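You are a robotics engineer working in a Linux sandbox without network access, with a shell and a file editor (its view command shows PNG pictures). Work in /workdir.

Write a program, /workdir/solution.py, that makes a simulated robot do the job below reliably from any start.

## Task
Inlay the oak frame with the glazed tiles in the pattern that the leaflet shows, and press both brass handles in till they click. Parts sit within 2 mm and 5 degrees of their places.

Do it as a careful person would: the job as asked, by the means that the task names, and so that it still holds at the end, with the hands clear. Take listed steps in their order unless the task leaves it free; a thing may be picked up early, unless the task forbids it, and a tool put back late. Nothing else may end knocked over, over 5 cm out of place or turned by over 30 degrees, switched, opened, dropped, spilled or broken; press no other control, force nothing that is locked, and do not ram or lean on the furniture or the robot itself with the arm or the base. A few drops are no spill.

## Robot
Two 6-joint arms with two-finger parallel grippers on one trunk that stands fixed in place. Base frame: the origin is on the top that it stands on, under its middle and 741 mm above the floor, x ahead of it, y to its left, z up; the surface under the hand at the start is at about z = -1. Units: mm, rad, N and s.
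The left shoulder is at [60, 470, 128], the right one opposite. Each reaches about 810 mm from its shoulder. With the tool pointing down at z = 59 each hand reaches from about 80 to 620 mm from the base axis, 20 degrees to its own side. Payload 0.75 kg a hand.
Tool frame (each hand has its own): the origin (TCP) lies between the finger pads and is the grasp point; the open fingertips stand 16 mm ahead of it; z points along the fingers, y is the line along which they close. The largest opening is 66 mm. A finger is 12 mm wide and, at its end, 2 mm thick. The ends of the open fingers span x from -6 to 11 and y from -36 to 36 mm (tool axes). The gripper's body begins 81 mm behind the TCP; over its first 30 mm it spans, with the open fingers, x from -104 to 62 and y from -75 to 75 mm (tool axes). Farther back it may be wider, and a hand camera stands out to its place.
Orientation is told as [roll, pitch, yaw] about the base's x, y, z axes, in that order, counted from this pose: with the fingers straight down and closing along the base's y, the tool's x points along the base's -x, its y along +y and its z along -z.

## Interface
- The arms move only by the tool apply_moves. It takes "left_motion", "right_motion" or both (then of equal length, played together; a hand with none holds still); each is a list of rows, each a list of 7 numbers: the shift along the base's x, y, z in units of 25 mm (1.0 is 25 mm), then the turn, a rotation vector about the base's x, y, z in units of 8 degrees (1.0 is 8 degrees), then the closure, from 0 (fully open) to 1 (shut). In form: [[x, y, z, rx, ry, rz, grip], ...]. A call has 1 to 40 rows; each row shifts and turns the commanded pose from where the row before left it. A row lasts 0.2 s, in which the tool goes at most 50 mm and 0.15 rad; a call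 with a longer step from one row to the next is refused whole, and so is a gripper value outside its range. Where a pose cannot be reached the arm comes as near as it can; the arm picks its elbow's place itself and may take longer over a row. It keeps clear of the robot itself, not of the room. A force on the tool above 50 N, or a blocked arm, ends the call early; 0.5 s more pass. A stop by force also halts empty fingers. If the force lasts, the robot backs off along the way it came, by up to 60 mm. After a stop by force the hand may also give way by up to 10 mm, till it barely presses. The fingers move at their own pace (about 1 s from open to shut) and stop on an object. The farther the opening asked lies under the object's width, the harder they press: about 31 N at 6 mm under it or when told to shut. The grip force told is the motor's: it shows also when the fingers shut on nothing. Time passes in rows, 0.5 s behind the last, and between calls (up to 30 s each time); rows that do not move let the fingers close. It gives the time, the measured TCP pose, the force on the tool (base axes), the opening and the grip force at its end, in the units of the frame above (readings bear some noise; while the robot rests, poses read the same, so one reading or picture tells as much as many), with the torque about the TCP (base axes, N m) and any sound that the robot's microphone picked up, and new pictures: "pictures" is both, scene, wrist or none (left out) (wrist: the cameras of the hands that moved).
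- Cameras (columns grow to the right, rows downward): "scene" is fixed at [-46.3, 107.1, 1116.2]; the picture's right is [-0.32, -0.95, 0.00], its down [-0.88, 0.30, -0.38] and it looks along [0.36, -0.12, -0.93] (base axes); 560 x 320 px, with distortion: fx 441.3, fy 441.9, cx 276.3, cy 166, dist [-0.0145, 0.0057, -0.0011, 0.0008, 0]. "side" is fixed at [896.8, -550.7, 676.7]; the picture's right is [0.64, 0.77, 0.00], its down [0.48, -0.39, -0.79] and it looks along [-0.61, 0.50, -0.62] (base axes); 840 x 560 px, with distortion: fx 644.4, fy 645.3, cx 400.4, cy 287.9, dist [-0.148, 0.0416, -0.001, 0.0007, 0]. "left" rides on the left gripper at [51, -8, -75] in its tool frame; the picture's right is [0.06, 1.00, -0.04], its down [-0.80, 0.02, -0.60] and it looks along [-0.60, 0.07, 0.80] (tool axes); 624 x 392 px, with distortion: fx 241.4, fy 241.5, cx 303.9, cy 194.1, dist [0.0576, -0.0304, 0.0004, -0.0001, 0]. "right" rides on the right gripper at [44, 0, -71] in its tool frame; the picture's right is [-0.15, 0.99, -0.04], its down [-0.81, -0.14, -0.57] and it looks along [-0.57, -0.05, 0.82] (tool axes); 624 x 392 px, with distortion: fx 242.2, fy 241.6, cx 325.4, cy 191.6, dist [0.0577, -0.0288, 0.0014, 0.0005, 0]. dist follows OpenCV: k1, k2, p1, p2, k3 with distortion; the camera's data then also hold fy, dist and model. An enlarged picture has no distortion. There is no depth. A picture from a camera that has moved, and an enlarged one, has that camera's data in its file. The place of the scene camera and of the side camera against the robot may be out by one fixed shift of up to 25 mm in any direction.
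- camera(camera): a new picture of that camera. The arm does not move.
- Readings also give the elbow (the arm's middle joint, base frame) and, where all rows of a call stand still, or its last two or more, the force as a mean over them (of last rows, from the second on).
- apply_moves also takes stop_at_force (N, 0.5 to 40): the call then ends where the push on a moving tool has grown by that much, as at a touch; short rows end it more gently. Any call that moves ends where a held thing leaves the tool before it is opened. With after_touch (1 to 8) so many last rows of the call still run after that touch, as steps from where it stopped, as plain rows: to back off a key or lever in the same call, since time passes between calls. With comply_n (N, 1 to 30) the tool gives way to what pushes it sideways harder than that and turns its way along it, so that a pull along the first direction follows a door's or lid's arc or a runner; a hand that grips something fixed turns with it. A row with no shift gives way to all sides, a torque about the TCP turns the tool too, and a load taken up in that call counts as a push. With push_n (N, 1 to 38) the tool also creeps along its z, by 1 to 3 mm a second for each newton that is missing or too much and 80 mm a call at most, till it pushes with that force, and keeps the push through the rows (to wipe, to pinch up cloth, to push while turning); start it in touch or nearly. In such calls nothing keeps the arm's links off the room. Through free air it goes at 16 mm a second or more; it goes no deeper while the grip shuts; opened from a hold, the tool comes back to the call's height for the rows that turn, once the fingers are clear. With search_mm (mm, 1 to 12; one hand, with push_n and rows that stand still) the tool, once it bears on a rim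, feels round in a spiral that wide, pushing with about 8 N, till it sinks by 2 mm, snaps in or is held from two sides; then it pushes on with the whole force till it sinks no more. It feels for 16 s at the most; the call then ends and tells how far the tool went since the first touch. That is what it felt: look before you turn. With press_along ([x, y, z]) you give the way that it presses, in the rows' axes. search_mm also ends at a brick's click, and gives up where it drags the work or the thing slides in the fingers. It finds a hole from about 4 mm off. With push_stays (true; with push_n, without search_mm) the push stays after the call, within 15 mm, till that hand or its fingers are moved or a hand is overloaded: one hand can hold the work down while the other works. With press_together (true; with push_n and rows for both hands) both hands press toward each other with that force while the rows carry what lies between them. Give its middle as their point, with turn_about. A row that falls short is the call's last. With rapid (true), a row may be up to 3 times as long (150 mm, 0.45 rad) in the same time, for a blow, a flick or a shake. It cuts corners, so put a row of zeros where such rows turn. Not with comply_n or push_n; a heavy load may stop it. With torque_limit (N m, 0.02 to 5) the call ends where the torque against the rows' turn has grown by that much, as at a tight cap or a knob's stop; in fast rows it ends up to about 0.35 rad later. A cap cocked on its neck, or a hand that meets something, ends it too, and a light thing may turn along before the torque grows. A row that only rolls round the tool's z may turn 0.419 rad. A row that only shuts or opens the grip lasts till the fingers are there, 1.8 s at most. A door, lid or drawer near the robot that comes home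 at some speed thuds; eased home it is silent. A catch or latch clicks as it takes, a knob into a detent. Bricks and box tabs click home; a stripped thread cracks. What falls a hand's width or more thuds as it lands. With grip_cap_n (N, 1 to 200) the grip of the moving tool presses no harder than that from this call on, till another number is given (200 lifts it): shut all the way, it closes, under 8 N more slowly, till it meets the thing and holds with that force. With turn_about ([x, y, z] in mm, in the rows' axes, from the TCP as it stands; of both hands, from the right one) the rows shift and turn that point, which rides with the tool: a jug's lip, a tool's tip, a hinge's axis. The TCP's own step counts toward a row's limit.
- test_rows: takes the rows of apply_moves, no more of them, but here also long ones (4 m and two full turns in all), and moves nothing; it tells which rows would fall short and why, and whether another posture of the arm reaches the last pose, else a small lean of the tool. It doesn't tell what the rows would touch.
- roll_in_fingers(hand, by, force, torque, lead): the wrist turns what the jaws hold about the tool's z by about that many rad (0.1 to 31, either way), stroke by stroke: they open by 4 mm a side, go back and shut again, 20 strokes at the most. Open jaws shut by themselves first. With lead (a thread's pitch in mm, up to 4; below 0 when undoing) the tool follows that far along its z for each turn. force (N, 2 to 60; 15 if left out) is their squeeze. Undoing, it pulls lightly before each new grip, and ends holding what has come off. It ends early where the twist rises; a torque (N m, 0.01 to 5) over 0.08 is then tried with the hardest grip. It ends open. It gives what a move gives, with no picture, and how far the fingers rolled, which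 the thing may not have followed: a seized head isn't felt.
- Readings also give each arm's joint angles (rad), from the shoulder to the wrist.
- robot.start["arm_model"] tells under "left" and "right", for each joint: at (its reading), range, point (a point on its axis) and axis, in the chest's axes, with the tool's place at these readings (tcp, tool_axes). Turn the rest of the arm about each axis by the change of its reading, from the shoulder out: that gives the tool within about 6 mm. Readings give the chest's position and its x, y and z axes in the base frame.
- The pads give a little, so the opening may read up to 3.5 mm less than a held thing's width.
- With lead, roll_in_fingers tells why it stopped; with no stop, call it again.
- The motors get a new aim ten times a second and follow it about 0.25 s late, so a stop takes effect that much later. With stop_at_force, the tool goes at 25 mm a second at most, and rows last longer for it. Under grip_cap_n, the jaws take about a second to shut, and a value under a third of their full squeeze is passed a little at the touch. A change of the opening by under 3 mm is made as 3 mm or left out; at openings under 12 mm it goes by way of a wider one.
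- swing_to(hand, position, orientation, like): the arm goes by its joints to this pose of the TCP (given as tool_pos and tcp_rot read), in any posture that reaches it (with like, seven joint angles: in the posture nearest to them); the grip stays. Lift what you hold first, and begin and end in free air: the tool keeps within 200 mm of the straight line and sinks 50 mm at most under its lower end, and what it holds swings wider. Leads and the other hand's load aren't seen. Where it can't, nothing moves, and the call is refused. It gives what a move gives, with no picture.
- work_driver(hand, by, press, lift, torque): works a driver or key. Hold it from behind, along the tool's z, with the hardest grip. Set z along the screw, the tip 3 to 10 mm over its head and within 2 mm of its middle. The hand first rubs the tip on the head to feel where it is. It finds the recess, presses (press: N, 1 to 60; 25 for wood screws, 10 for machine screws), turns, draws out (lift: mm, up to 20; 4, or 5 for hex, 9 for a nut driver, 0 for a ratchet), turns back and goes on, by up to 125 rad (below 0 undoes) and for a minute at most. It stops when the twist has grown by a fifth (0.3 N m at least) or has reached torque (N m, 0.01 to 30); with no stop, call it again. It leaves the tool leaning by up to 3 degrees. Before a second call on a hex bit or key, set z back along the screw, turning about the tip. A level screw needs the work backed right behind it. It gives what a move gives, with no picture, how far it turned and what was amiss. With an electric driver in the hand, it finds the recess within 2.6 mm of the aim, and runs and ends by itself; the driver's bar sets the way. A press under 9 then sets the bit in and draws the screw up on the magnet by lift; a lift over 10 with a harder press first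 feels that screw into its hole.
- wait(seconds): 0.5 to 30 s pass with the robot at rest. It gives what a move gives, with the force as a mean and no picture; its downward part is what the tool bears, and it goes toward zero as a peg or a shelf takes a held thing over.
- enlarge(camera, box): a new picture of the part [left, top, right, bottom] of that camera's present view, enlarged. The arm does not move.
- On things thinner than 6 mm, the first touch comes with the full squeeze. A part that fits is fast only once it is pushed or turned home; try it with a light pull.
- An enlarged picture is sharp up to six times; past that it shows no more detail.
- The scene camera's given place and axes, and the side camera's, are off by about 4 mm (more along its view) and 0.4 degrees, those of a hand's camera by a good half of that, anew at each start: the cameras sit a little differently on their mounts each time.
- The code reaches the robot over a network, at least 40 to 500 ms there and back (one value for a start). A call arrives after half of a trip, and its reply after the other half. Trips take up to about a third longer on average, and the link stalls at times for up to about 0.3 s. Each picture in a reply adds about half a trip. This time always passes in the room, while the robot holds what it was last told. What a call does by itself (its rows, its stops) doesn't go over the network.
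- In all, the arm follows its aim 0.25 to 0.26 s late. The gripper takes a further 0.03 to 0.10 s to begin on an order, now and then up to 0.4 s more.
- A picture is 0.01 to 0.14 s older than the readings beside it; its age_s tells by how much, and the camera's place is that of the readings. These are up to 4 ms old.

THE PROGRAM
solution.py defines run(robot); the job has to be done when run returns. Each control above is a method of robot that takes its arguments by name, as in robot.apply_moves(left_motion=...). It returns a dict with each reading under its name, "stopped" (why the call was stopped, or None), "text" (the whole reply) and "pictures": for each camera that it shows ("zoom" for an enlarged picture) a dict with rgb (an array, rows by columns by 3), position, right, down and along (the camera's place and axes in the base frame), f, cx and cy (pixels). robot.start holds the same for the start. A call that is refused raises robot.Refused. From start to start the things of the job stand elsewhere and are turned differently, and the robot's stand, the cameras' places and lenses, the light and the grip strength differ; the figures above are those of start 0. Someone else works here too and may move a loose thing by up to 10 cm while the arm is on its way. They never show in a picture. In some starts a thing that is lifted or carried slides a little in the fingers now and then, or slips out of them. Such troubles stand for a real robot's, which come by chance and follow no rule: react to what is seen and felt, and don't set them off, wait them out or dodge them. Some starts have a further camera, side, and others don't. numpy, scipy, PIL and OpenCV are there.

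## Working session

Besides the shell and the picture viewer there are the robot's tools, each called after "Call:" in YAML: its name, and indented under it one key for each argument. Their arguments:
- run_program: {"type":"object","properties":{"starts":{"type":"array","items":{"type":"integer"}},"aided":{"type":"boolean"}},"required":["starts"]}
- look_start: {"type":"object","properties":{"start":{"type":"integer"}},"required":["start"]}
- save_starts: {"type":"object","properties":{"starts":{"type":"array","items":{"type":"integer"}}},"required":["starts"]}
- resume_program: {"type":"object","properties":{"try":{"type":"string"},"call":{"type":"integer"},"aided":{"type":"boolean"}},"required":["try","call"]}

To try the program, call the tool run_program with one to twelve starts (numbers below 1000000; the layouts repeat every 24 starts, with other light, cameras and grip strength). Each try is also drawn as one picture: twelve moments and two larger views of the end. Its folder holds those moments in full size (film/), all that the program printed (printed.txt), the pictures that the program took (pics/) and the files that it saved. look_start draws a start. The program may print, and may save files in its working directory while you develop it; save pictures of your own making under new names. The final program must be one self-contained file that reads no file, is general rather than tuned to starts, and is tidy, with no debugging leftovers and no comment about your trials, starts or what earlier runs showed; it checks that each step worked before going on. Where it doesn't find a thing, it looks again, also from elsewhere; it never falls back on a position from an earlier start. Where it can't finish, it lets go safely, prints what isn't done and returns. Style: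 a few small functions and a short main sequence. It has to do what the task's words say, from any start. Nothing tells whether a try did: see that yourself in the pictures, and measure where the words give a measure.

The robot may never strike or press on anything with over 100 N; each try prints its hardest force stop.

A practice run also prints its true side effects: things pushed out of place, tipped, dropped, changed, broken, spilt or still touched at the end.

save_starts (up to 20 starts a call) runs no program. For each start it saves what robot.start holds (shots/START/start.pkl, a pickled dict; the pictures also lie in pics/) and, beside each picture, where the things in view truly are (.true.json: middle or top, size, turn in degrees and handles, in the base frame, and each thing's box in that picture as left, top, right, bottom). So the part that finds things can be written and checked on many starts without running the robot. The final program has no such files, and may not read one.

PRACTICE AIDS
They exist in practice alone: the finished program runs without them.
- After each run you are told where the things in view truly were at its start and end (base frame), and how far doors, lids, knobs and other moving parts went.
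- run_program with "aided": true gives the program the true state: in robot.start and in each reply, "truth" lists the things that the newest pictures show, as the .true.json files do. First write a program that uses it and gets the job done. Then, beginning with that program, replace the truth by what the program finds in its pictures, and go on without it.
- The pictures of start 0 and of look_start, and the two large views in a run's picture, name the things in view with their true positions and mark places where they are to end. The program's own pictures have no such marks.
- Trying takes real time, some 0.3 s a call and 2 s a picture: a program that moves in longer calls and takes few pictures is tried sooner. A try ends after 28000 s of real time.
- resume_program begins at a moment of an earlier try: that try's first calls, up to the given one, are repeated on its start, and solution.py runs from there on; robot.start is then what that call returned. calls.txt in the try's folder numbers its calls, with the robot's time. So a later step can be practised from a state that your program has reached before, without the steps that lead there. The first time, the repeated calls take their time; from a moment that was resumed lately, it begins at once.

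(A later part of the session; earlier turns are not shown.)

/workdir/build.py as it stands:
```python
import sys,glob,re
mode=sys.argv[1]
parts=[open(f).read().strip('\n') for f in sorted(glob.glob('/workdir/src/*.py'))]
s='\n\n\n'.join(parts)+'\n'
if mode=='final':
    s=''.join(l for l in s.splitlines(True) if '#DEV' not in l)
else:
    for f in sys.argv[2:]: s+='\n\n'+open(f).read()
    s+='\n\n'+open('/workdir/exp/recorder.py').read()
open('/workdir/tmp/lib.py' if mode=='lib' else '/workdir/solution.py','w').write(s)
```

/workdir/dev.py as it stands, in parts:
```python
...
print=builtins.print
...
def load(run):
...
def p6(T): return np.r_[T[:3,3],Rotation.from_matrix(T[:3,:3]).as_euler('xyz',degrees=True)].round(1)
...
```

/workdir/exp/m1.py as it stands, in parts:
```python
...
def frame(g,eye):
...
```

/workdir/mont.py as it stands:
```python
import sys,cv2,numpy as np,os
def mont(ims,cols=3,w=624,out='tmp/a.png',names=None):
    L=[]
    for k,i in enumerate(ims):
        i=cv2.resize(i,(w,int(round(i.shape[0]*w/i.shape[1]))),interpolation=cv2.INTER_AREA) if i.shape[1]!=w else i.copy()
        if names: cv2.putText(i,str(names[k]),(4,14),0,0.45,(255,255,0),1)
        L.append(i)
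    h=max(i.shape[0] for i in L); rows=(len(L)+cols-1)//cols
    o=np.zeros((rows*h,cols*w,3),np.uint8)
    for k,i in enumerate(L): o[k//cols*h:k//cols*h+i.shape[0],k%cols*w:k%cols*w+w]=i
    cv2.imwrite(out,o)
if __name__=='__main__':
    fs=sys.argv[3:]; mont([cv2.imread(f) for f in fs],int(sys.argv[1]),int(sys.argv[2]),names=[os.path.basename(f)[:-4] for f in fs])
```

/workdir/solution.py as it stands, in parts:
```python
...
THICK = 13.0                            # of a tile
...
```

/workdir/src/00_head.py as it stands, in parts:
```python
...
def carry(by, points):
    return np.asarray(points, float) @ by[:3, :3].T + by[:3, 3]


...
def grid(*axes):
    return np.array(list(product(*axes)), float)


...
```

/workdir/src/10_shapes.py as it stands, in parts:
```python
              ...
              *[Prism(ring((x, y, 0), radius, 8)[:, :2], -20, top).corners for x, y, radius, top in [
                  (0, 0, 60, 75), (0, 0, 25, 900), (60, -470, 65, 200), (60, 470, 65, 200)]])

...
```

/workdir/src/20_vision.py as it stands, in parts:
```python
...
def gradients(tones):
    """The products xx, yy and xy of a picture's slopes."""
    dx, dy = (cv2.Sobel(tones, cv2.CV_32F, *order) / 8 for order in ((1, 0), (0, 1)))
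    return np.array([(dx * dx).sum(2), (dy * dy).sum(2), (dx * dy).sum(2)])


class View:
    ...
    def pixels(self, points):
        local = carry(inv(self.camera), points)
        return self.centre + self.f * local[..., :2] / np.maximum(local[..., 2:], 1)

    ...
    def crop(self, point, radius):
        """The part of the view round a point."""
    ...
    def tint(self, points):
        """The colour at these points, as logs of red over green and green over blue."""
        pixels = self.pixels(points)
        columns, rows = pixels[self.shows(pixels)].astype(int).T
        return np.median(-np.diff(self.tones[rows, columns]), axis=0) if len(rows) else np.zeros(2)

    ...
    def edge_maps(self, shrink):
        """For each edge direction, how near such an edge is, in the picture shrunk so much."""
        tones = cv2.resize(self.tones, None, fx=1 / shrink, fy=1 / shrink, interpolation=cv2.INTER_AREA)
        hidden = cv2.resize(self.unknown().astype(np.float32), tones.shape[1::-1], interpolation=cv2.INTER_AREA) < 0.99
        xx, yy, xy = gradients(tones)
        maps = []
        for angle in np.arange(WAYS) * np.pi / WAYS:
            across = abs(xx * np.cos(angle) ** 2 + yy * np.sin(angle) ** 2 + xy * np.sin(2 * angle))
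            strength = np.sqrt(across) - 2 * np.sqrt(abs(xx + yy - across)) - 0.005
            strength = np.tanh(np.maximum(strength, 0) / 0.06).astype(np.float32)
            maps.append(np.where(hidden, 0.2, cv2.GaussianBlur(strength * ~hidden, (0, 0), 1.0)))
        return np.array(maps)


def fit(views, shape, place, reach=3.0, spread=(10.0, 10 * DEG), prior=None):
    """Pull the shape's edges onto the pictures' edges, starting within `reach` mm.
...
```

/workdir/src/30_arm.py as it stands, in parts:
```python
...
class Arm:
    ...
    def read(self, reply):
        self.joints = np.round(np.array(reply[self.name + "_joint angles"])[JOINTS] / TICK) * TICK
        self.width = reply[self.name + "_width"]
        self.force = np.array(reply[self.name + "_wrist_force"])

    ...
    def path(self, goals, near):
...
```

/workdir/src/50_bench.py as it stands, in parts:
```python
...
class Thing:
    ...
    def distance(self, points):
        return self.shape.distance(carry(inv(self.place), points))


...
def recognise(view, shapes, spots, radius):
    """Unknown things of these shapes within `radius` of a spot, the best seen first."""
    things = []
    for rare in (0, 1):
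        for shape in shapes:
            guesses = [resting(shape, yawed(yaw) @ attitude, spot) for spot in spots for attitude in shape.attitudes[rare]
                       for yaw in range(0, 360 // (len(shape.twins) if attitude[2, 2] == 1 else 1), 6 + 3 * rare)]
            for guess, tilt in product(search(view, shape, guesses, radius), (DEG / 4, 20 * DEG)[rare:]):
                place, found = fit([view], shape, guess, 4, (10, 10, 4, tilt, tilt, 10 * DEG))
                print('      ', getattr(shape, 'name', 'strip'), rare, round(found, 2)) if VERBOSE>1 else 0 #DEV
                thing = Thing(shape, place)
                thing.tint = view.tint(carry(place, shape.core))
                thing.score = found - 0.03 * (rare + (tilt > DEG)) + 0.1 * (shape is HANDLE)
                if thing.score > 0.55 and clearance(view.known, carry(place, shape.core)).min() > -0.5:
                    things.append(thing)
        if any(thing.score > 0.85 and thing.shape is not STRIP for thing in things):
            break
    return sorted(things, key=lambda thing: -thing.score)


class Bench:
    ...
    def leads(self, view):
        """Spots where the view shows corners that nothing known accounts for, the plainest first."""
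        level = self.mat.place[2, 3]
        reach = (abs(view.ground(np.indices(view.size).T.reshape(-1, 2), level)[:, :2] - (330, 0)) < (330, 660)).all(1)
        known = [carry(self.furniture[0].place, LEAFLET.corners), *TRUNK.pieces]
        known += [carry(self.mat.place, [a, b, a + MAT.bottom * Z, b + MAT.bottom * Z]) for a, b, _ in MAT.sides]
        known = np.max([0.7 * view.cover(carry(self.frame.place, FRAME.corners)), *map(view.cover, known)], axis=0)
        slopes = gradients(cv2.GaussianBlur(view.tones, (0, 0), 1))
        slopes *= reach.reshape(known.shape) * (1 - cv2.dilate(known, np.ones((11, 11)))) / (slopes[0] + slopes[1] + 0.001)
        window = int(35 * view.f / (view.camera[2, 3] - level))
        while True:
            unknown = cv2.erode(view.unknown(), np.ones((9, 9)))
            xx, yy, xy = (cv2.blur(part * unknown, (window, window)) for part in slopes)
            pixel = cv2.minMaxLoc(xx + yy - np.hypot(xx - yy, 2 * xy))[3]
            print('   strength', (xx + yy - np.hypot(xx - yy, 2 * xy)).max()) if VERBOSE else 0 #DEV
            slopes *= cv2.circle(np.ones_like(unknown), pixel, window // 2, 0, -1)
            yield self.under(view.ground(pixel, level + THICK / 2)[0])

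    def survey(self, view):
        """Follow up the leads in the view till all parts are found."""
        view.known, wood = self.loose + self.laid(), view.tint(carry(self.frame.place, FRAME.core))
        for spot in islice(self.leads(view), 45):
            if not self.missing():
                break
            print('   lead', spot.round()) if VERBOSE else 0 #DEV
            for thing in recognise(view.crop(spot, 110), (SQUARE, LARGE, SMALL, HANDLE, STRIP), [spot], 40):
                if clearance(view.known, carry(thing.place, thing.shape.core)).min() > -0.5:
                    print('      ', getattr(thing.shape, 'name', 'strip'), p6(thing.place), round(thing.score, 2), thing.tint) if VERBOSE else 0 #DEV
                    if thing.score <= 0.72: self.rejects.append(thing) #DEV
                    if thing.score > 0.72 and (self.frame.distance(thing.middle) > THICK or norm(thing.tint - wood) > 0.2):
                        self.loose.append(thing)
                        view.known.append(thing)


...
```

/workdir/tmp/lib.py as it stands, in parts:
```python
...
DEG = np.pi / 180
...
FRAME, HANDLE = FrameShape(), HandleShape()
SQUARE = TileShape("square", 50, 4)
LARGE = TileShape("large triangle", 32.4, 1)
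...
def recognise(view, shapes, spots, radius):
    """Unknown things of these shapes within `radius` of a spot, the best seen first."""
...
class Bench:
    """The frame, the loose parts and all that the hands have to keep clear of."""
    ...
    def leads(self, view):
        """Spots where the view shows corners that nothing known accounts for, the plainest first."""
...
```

View /workdir/tmp/c.png

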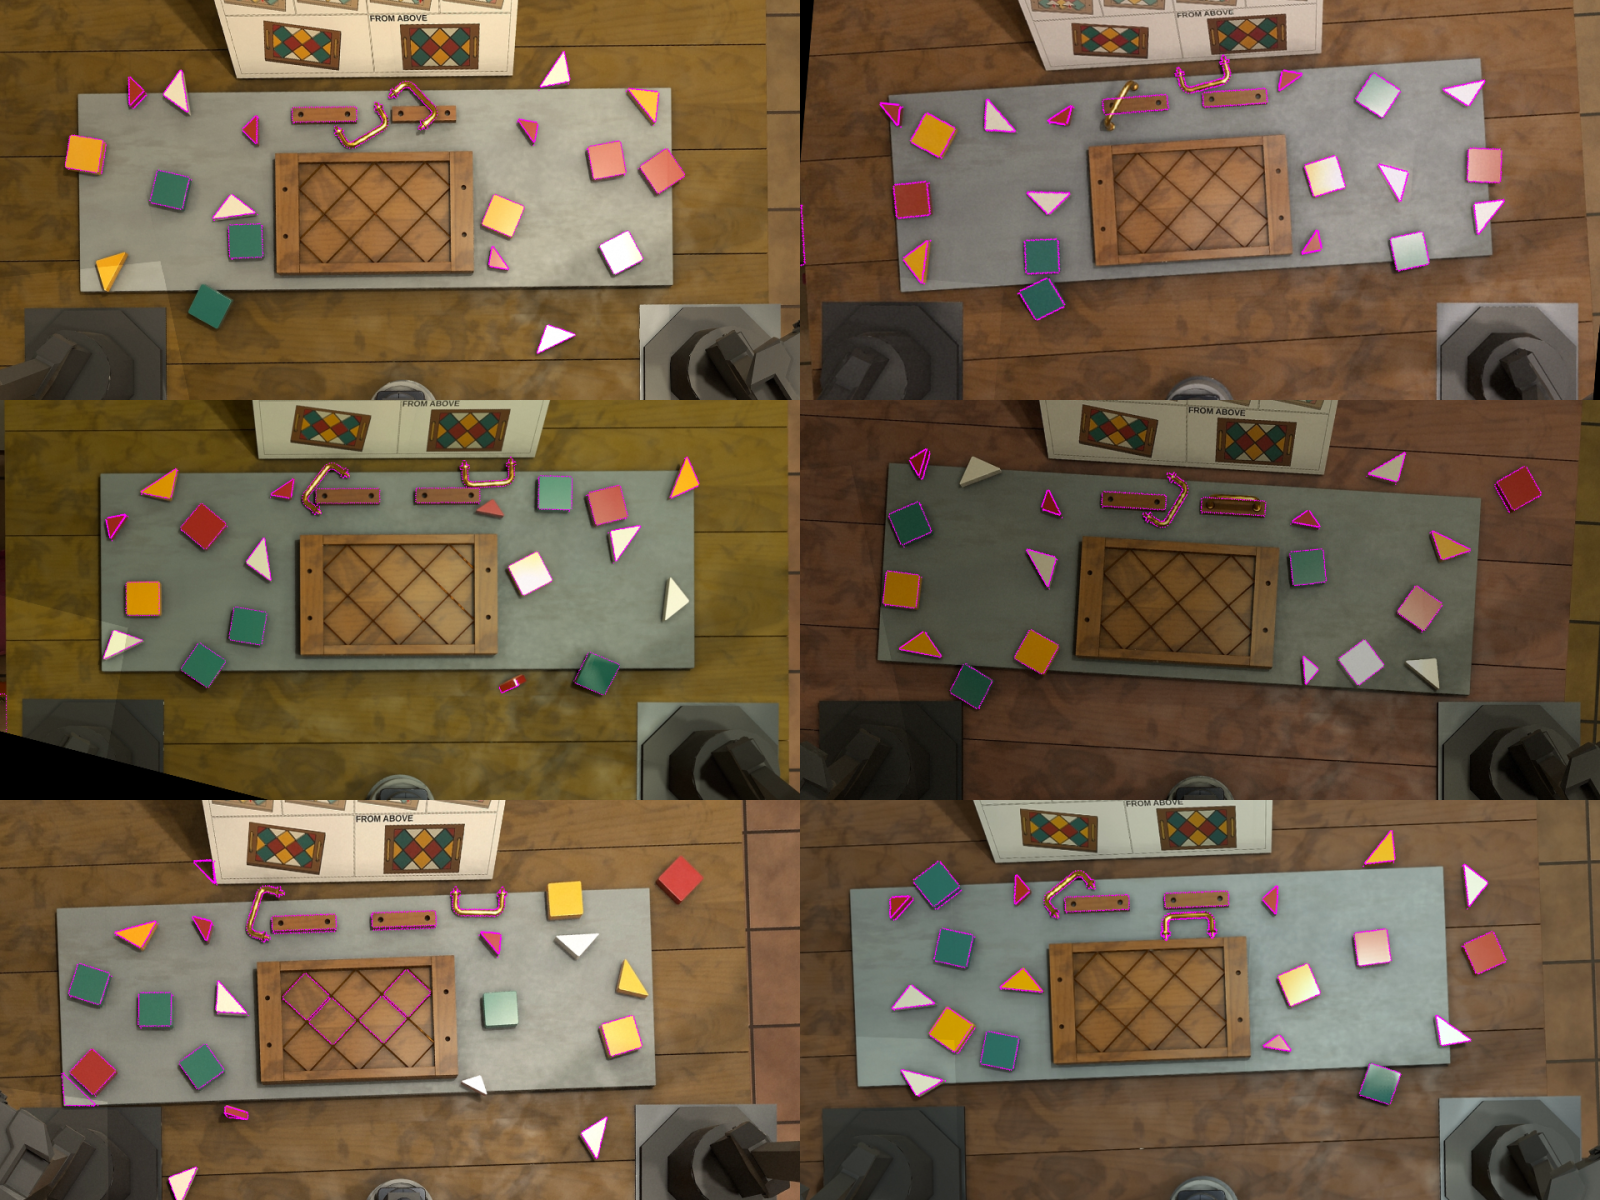

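```bash
cd /workdir && cat > /tmp/d.py <<'E'
import sys; sys.path.insert(0,"/workdir")
from dev import *
import dev
st,rec,K,view=load('012_start33'); fr=K[0]['frame']; v=view([k for k in K if k['tag']=='scan'][0])
print(v.clear.mean(), v.tint(carry(fr,FRAME.core)), v.tint(carry(fr,grid((-10,10),(-30,30),[0]))))
b=Bench(fr,v); print(p6(b.mat.place),p6(fr))
dev.VERBOSE=2
for spot in [(305,-150,8),(405,-265,8)]:
    c=v.crop(np.array(spot),110)
    r=recognise(c,(SQUARE,LARGE),[np.array(spot)],40); print([(t.shape.name,t.score) for t in r])
dev.VERBOSE=0
im=v.rgb[...,::-1].copy()
for i,s in enumerate(islice(b.leads(v),60)):
    u=v.pixels(s).astype(int); cv2.putText(im,str(i),tuple(u.tolist()),0,1,(255,0,255),2)
mont([im],1,1200)
E
python3 /tmp/d.py | tr '\n' ';' | tr -s ' '
```

```text
0.992646484375 [0.29 0.36] [0.3 0.38];[329.4 64.9 9.1 0. -0. 92. ] [289.7 64.5 18.7 0. 0. 92. ]; square 0 0.94; square 0 0.94; square 0 0.94; square 0 0.94; square 0 0.92; square 0 0.94; square 0 0.94; square 0 0.94; large triangle 0 0.43; large triangle 0 0.53; large triangle 0 0.43; large triangle 0 0.53; large triangle 0 0.33; large triangle 0 0.38; large triangle 0 0.41; large triangle 0 0.41;[('square', np.float64(0.944764895358369)), ('square', np.float64(0.9403639869297191)), ('square', np.float64(0.9403571975010606)), ('square', np.float64(0.9199219241064331)), ('square', np.float64(0.9128012732726893)), ('square', np.float64(0.9126598317993692)), ('square', np.float64(0.9121190724817161)), ('square', np.float64(0.9117689142584846))]; square 0 0.36; square 0 0.61; square 0 0.6; square 0 0.61; square 0 0.34; square 0 0.57; square 0 0.46; square 0 0.31; large triangle 0 0.98; large triangle 0 0.98; large triangle 0 0.98; large triangle 0 0.98; large triangle 0 0.98; large triangle 0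 0.98; large triangle 0 0.42; large triangle 0 0.47;[('large triangle', np.float64(0.9807633055392907)), ('large triangle', np.float64(0.9807287885648289)), ('large triangle', np.float64(0.9807052009304449)), ('large triangle', np.float64(0.9509378246348761)), ('large triangle', np.float64(0.9509096454489387)), ('large triangle', np.float64(0.9508323875766249)), ('square', np.float64(0.5979878300258314)), ('square', np.float64(0.5847050235180971)), ('square', np.float64(0.5816050823415502))];
```

View /workdir/tmp/a.png

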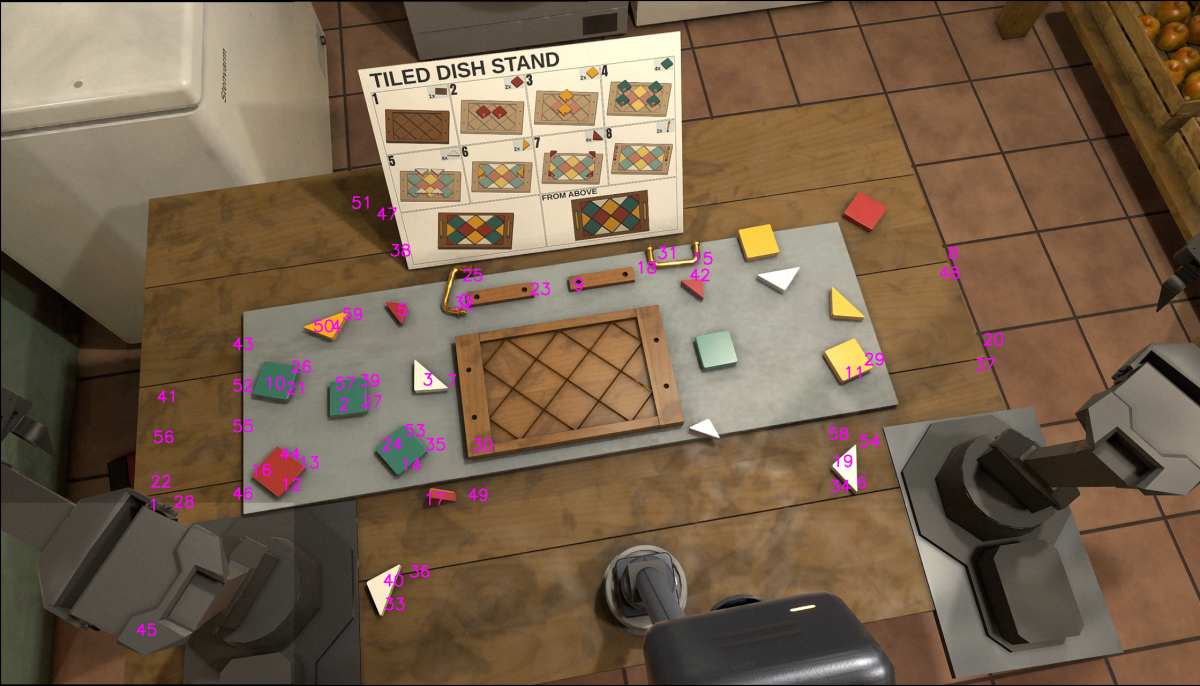

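```bash
cd /workdir && python3 - <<'E'
p='src/50_bench.py'; s=open(p).read()
s=s.replace("gradients(cv2.GaussianBlur(view.tones, (0, 0), 1))","gradients(cv2.GaussianBlur(view.rgb.astype(np.float32), (0, 0), 1.3))").replace("+ 0.001)","+ 60)")
s=s.replace("(self.frame.distance(thing.middle) > THICK or","(self.frame.distance(thing.middle) > 2 * THICK or")
s=s.replace("+ 0.1 * (shape is HANDLE)","+ 0.1 * (shape is HANDLE) - ((place - guess)[2, 3] / 30) ** 2")
open(p,'w').write(s)
E
OMP_NUM_THREADS=1 python3 exp/t_survey.py 012_start{24,26,27,29,30,31,32,33,34,35} 2>&1 | cut -c1-420
```

```text
t27 45 35s 20 ['small triangle', 'handle'] bha96/96 wla96 wla93 wla96 wla96 yla94 yla97 rsm98 rsm98 rsm89 rsq91 rsq96 tsq95/17 tsq90/11 tsq95 wsq99 wsq98 ysq99 st97 st91 | REJ st62 wla70/97
t29 29 19s 23 [] bha92/99 bha79 wla97 wla97 wla97 wla96 wla97 yla87 rsm97 rsm76/32 rsm98 rsm89 rsm98 rsq95 rsq99 tsq98 tsq90/35 wsq98 wsq93 wsq98 ysq98 st80/13 st97 | REJ bha64/96 wla63 wla64 wla70/21 wla72/24 wsq70/10
t32 45 34s 20 ['strip', 'handle'] bha97/95 wla94 wla96 wla97 wla97 yla93 yla92 rsm98 rsm98 rsm91 rsm89 rsq96 tsq89 tsq89 tsq87/12 wsq94 wsq98 ysq93 ysq91 st97 | REJ bha64/22 bha69 rsm63 rsm65/25 st64 wla64/12 wla64/89 wla68 wla70
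t33 45 34s 17 ['square', 'large triangle'] bha92/95 bha88/95 wla96 wla95 wla95 yla90 rsm90 rsm93 rsm91/91 rsm78/42 rsq93 tsq95 tsq93 tsq95 ysq98 st93 st94 | REJ rsm63 rsm63/11 rsm63/14 rsm65/21 rsm67/14 rsm71 rsm71/19 rsm71/26 wla63 wla64/8 wla65 wla65/12 wla66 wla67/8 wla68/8 wla69 wla71/15 wsq64/12
t24 27 20s 22 [] bha91/96 bha94/95 wla96 wla95 wla95 wla98 wla77/87 yla95/13 rsm98 rsm87 rsm97 rsm95 rsq88 rsq92 tsq97 tsq95 wsq94 wsq98 ysq96 ysq95 st94 st94 | REJ 
t26 45 34s 20 ['square', 'handle'] bha98/95 wla95 wla98 wla95/10 wla96 wla84 yla95 rsm97 rsm76 rsm94 rsm92 rsq98 rsq95 tsq95 tsq94 wsq95 ysq98 ysq96 st85 st82 | REJ wla62/92 wla64/87 wla65 wla66/35 wla67 wla68 wla68/9 wla72 wla72/97
t30 23 17s 23 [] bha95/98 bha84/95 wla94 wla95 wla95/9 wla93 yla77 yla95 rsm91/90 rsm83 rsm91 rsm78 rsq98 rsq95 tsq94 tsq93 tsq95/19 tsq88 wsq96 ysq90/12 st75/14 st88 st91 | REJ rsm63 rsm65 wla71/19
t31 26 17s 22 [] bha93/95 bha94/95 wla97 wla95 wla97 wla95/8 wla95 yla93 rsm97 rsm98 rsm96 rsm95/12 rsq96 rsq96 tsq95 tsq86/13 tsq95 wsq96 ysq99 ysq95 st96 st96 | REJ rsm67 rsm70/24 wsq65/34
t34 26 18s 25 [] bha78/87 bha77 wla96 wla95 wla96 wla94/25 yla94 yla84 yla78 rsm98 rsm97 rsm92 rsm94 rsq95 rsq86 rsq86/14 rsq79/16 tsq98 tsq92 tsq94 tsq91 wsq99 wsq99 st88 st97 | REJ rsm68/30 rsq68/36 wla65 wla69
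t35 26 18s 23 [] bha92/95 bha79/45 bha77/96 wla94 wla95 wla96 wla95 yla87/8 yla96 rsm88 rsm98 rsm97 rsm94/9 rsq96 tsq96 tsq88/13 tsq95 tsq97 wsq94 wsq98 ysq90 st97 st90 | REJ rsm65/8 wla70 wsq63/88
```

```bash
cd /workdir && OMP_NUM_THREADS=1 python3 exp/t_survey.py 012_start33 2>&1 | grep -E "strength|lead" | tr -d '\n' | sed 's/strength//g; s/lead//g' | tr -s ' ' | sed -E 's/(0\.[0-9]{3})[0-9]+/\1/g' | cut -c1-1500; cat > /tmp/d.py <<'E'
import sys; sys.path.insert(0,"/workdir")
from dev import *
st,rec,K,view=load('012_start33'); fr=K[0]['frame']; v=view([k for k in K if k['tag']=='scan'][0])
s=gradients(cv2.GaussianBlur(v.rgb.astype(np.float32), (0, 0), 1.3)); e=(s[0]+s[1])/(s[0]+s[1]+60)
mont([cv2.cvtColor((e*255).astype(np.uint8),8)[300:1150,350:1900]],1,1000)
E
python3 /tmp/d.py
```

```text
 0.524 [427. 207. 9.] 0.375 [314. 267. 9.] 0.305 [291. 382. 9.] 0.302 [190. 639. -3.] 0.295 [432. 40. 9.] 0.294 [ 91. -303. -3.] 0.290 [ 451. -144. 9.] 0.286 [ 244. -322. 9.] 0.272 [425. 297. 9.] 0.268 [ 414. -533. -3.] 0.255 [412. 393. 9.] 0.227 [434. 103. 9.] 0.225 [186. 461. 9.] 0.221 [ 270. -539. -3.] 0.217 [190. 301. 9.] 0.211 [337. 486. 9.] 0.197 [204. 202. 27.] 0.173 [ 48. 333. -3.] 0.171 [ 233. -515. -3.] 0.159 [146. 267. -3.] 0.152 [221. 639. -3.] 0.147 [189. 606. -3.] 0.132 [ 383. -508. -3.] 0.117 [292. -11. 19.] 0.117 [256. 23. 19.] 0.115 [328. 29. 19.] 0.111 [289. 66. 19.] 0.110 [251. 99. 19.] 0.109 [328. 101. 19.] 0.109 [344. 640. -3.] 0.109 [369. -35. 27.] 0.107 [290. 138. 19.] 0.105 [ 595. -530. -3.] 0.104 [ 59. -188. -3.] 0.102 [222. -43. 19.] 0.101 [ 31. 641. -3.] 0.094 [523. 305. -3.] 0.092 [ 447. -545. -3.] 0.092 [ 118. -196. -3.] 0.091 [329. -29. 19.] 0.087 [ 525. -165. -3.] 0.083 [188. 529. -3.] 0.081 [ 164. -269. -3.] 0.079 [257. -35. 19.] 0.078 [346. 536.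 -3.]
```

View /workdir/tmp/a.png

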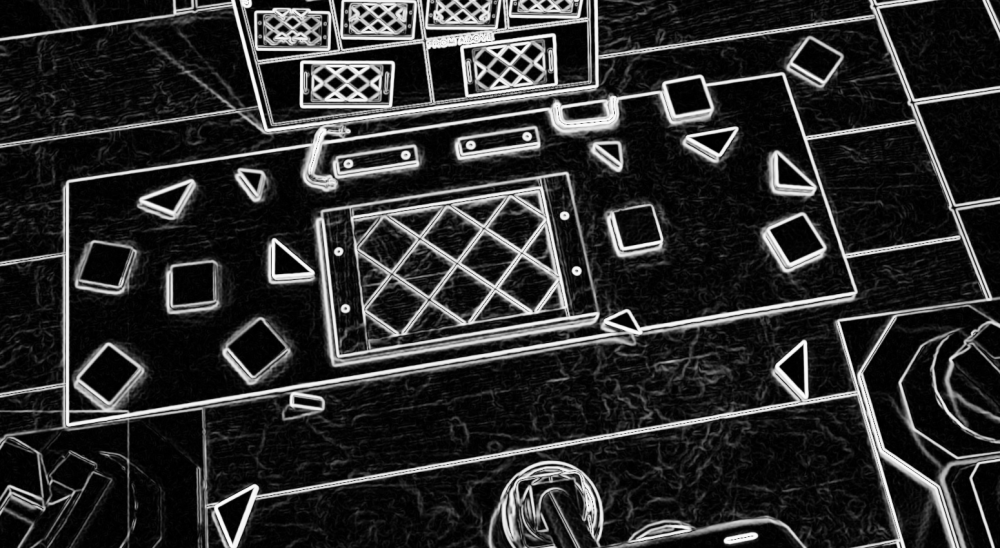

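```bash
cd /workdir && sed -i 's/(0, 0, 25, 900)/(0, 0, 30, 250)/' src/10_shapes.py && OMP_NUM_THREADS=1 python3 exp/t_survey.py 012_start{26,27,32,33,34,35} 2>&1 | cut -c1-420;  python3 - <<'E'
import cv2,numpy as np
a=cv2.imread('tmp/a.png')
from mont import mont
g=lambda im,k: im[k//2*480:k//2*480+480,k%2*960:k%2*960+960]
mont([g(a,0),g(a,1),g(a,4),g(a,5)],2,800,'tmp/c.png')
E
```

```text
t27 45 35s 20 ['small triangle', 'handle'] bha96/96 wla96 wla93 wla96 wla96 yla94 yla97 rsm98 rsm98 rsm89 rsq91 rsq96 tsq95/17 tsq90/11 tsq95 wsq99 wsq98 ysq99 st97 st91 | REJ st62 wla70/97
t33 27 20s 22 [] bha92/95 bha88/95 wla96 wla95 wla98 wla95 yla95 yla90 rsm90 rsm93 rsm97 rsm91/91 rsq99 rsq93 tsq95 tsq93 tsq95 wsq90 ysq98 ysq99 st93 st94 | REJ rsm63
t34 26 18s 25 [] bha78/87 bha77 wla96 wla95 wla96 wla94/25 yla94 yla84 yla78 rsm98 rsm97 rsm92 rsm94 rsq95 rsq86 rsq86/14 rsq79/16 tsq98 tsq92 tsq94 tsq91 wsq99 wsq99 st88 st97 | REJ rsm68/30 rsq68/36 wla65 wla69
t26 45 34s 23 ['handle'] bha98/95 wla95 wla95/10 wla98 wla96 wla84 yla91 yla95 rsm97 rsm76 rsm94 rsm92 rsq98 rsq95 tsq95 tsq94 tsq83/11 tsq73/24 wsq95 ysq98 ysq96 st85 st82 | REJ wla62/92 wla64/87 wla65 wla66/35 wla67 wla68 wla68/9 wla72 wla72/97
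t32 45 34s 20 ['strip', 'handle'] bha97/95 wla94 wla96 wla97 wla97 yla93 yla92 rsm98 rsm98 rsm91 rsm89 rsq96 tsq89 tsq89 tsq87/12 wsq94 wsq98 ysq93 ysq91 st97 | REJ bha64/22 bha69 rsm63 rsm65/25 st64 wla64/12 wla64/89 wla68 wla70
t35 26 17s 23 [] bha92/95 bha79/45 bha77/96 wla94 wla95 wla96 wla95 yla87/8 yla96 rsm88 rsm98 rsm97 rsm94/9 rsq96 tsq96 tsq88/13 tsq95 tsq97 wsq94 wsq98 ysq90 st97 st90 | REJ rsm65/8 wla70 wsq63/88
```

View /workdir/tmp/c.png

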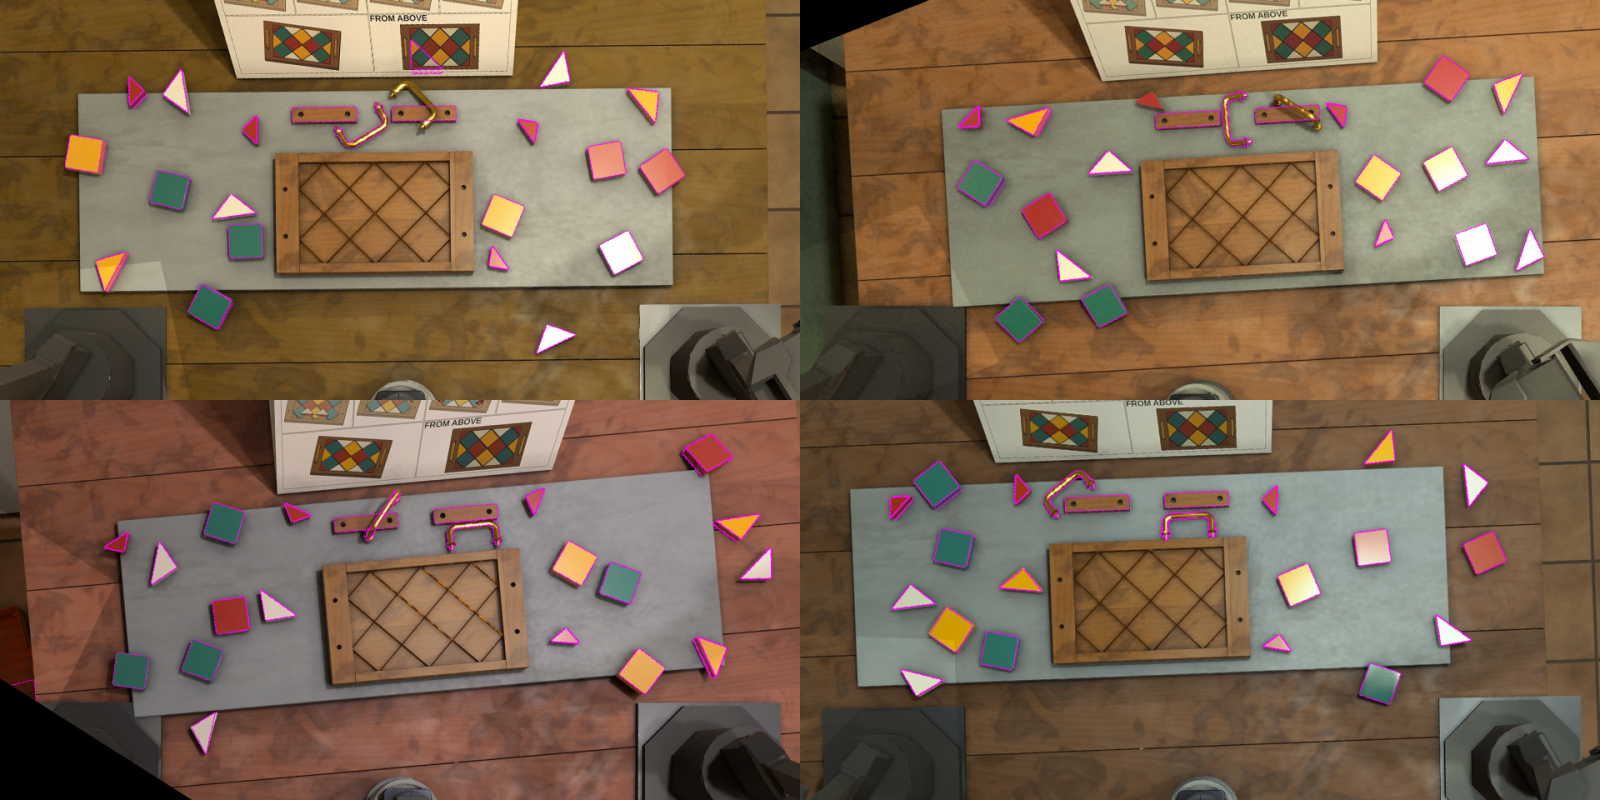

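```bash
cd /workdir
cat > /tmp/d.py <<'E'
import sys; sys.path.insert(0,"/workdir")
from dev import *
for r in ('012_start33','012_start24'):
    st,rec,K,view=load(r)
    for h in ('left','right'): print(st['arm_model'][h])
    print(st['chest position'],st['chest axes'])
    print({h:(z/DEG).round(2) for h,(z,m) in K[0]['arms'].items()})
print(st['truth'][:3])
print([ (r[0],r[2].get('text')) for r in rec if r[0]=='apply_moves'][5])
E
python3 /tmp/d.py
```

```text
{'at': [0.00349, -0.0665, 0.0, 1.73398, -0.00244, 1.49034, 0.00297], 'range': [[-3.05433, 3.05433], [-1.81514, 1.22173], [0.0, 0.0], [0.03491, 3.10669], [-3.05433, 3.05433], [-1.8326, 2.19911], [-3.05433, 3.05433]], 'point': [[60.0, 470.0, -48.0], [60.0, 470.0, 0.0], [60.0, 470.0, 0.0], [99.5, 469.9, 303.3], [298.5, 469.2, 284.0], [398.1, 468.8, 274.3], [396.4, 469.1, 169.6]], 'axis': [[0.0, 0.0, -1.0], [0.0034, 1.0, 0.0], [0.0, 0.0, 0.0], [0.0034, 1.0, 0.0], [-0.9953, 0.0034, 0.0966], [0.0037, 1.0, 0.0024], [0.0164, -0.0025, 0.9999]], 'slides': [False, False, False, False, False, False, False], 'tcp': [394.9, 469.3, 74.6], 'tool_axes': [[-0.9999, -0.0001, 0.0156], [-0.0001, 1.0, 0.0025], [-0.0156, 0.0025, -0.9999]]}
{'at': [0.3721, -0.36425, 0.0, 1.61862, -0.00419, 1.89787, 0.37141], 'range': [[-3.05433, 3.05433], [-1.81514, 1.22173], [0.0, 0.0], [0.03491, 3.10669], [-3.05433, 3.05433], [-1.8326, 2.19911], [-3.05433, 3.05433]], 'point': [[60.0, -470.0, -48.0], [60.0, -470.0, 0.0], [60.0, -470.0, 0.0], [12.3, -488.6, 301.6], [189.3, -419.5, 363.8], [277.9, -385.0, 394.9], [277.0, -385.8, 290.2]], 'axis': [[0.0, 0.0, 1.0], [-0.3636, 0.9315, 0.0], [0.0, 0.0, 0.0], [-0.3636, 0.9315, 0.0], [0.8853, 0.3456, 0.3112], [-0.3624, 0.932, -0.004], [-0.0086, -0.0076, -0.9999]], 'slides': [False, False, False, False, False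, False, False], 'tcp': [276.2, -386.5, 195.2], 'tool_axes': [[-1.0, 0.0014, 0.0078], [0.0013, 1.0, -0.0076], [-0.0078, -0.0076, -0.9999]]}
[-0.1, -0.0, 128.0] [[1.0, 0.0, 0.0], [0.0, 1.0, 0.0], [0.0, 0.0, 1.0]]
{'left': array([-0.1 ,  0.1 ,  0.08, -1.25,  0.97, -1.7 ]), 'right': array([-1.19, -0.41,  0.4 ,  3.88, -0.35, -3.25])}
{'at': [-0.00332, -0.05253, 0.0, 1.4556, 0.00157, 1.75214, -0.00332], 'range': [[-3.05433, 3.05433], [-1.81514, 1.22173], [0.0, 0.0], [0.03491, 3.10669], [-3.05433, 3.05433], [-1.8326, 2.19911], [-3.05433, 3.05433]], 'point': [[60.0, 470.0, -48.0], [60.0, 470.0, 0.0], [60.0, 470.0, 0.0], [103.7, 470.1, 302.7], [300.9, 470.8, 336.1], [399.5, 471.1, 352.8], [398.1, 471.0, 248.1]], 'axis': [[0.0, 0.0, -1.0], [-0.0034, 1.0, 0.0], [0.0, 0.0, 0.0], [-0.0034, 1.0, 0.0], [-0.986, -0.0033, -0.1669], [-0.0031, 1.0, -0.0016], [0.0136, 0.0016, 0.9999]], 'slides': [False, False, False, False, False, False, False], 'tcp': [396.9, 470.8, 153.1], 'tool_axes': [[-0.9999, -0.0005, 0.0128], [-0.0006, 1.0, -0.0016], [-0.0128, -0.0016, -0.9999]]}
{'at': [0.03351, -0.1775, 0.0, 1.57272, -0.00122, 1.76016, 0.03037], 'range': [[-3.05433, 3.05433], [-1.81514, 1.22173], [0.0, 0.0], [0.03491, 3.10669], [-3.05433, 3.05433], [-1.8326, 2.19911], [-3.05433, 3.05433]], 'point': [[60.0, -470.0, -48.0], [60.0, -470.0, 0.0], [60.0, -470.0, 0.0], [65.6, -469.8, 305.8], [262.4, -463.2, 340.8], [360.8, -459.9, 358.3], [359.4, -460.1, 253.5]], 'axis': [[0.0, 0.0, 1.0], [-0.0335, 0.9994, 0.0], [0.0, 0.0, 0.0], [-0.0335, 0.9994, 0.0], [0.9841, 0.0329, 0.1748], [-0.0333, 0.9994, -0.0011], [-0.0137, -0.0016, -0.9999]], 'slides': [False, False, False, False, False, False, False], 'tcp': [358.2, -460.2, 158.6], 'tool_axes': [[-0.9999, -0.002, 0.0129], [-0.002, 1.0, -0.0016], [-0.0129, -0.0016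, -0.9999]]}
[-0.1, 0.0, 127.9] [[1.0, 0.0005, 0.0], [-0.0005, 1.0, 0.0], [0.0, 0.0, 1.0]]
{'left': array([-0.99, -0.46,  0.46,  2.27, -0.08, -0.91]), 'right': array([ 0.73,  0.02,  0.2 , -1.12, -1.7 ,  4.08])}
[{'name': 'red square tile', 'centre': [490.0, -364.0, 17.0], 'size': [50.0, 50.0, 13.0], 'yaw': -142.0, 'tilt': 0, 'foot_top_z': [11.0, 24.0]}, {'name': 'red square tile', 'centre': [261.0, 276.0, 17.0], 'size': [50.0, 50.0, 13.0], 'yaw': -76.0, 'tilt': 0, 'foot_top_z': [11.0, 24.0]}, {'name': 'yellow square tile', 'centre': [521.0, 436.0, 17.0], 'size': [50.0, 50.0, 13.0], 'yaw': -16.0, 'tilt': 0, 'foot_top_z': [11.0, 24.0]}]
('apply_moves', "t: 24.8\nleft_tool_pos: [338.4, 145.1, 116.7]\nleft_tcp_rot: [-0.571, 0.002, -0.347]\nleft_wrist_force: [-0.4, -0.4, 1.0]\nleft_moment: [-0.01, -0.15, 0.07]\nleft_width: 66.0\nleft_gripper_force: 0.1\nleft_joint angles: [0.616, 0.188, 0.0, 1.819, 0.639, 1.066, -0.03]\nleft_elbow: [154.0, 404.0, 412.0]\nright_tool_pos: [190.7, -679.8, 198.5]\nright_tcp_rot: [0.0, 0.014, -0.998]\nright_wrist_force: [-0.7, 0.7, 1.7]\nright_moment: [0.13, 0.08, -0.04]\nright_width: 66.0\nright_gripper_force: 0.1\nright_joint angles: [-1.012, -0.354, 0.0, 2.032, 0.0, 1.478, -0.016]\nright_elbow: [34.0, -429.2, 430.0]\nleft joints allow a turn about the tool's z of: [2.967, -2.967]\nchest position: [-0.1, 0.0, 127.9]\nchest axes: [[1.0, 0.0, 0.0], [0.0, 1.0, 0.0], [0.0, 0.0, 1.0]]")
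```

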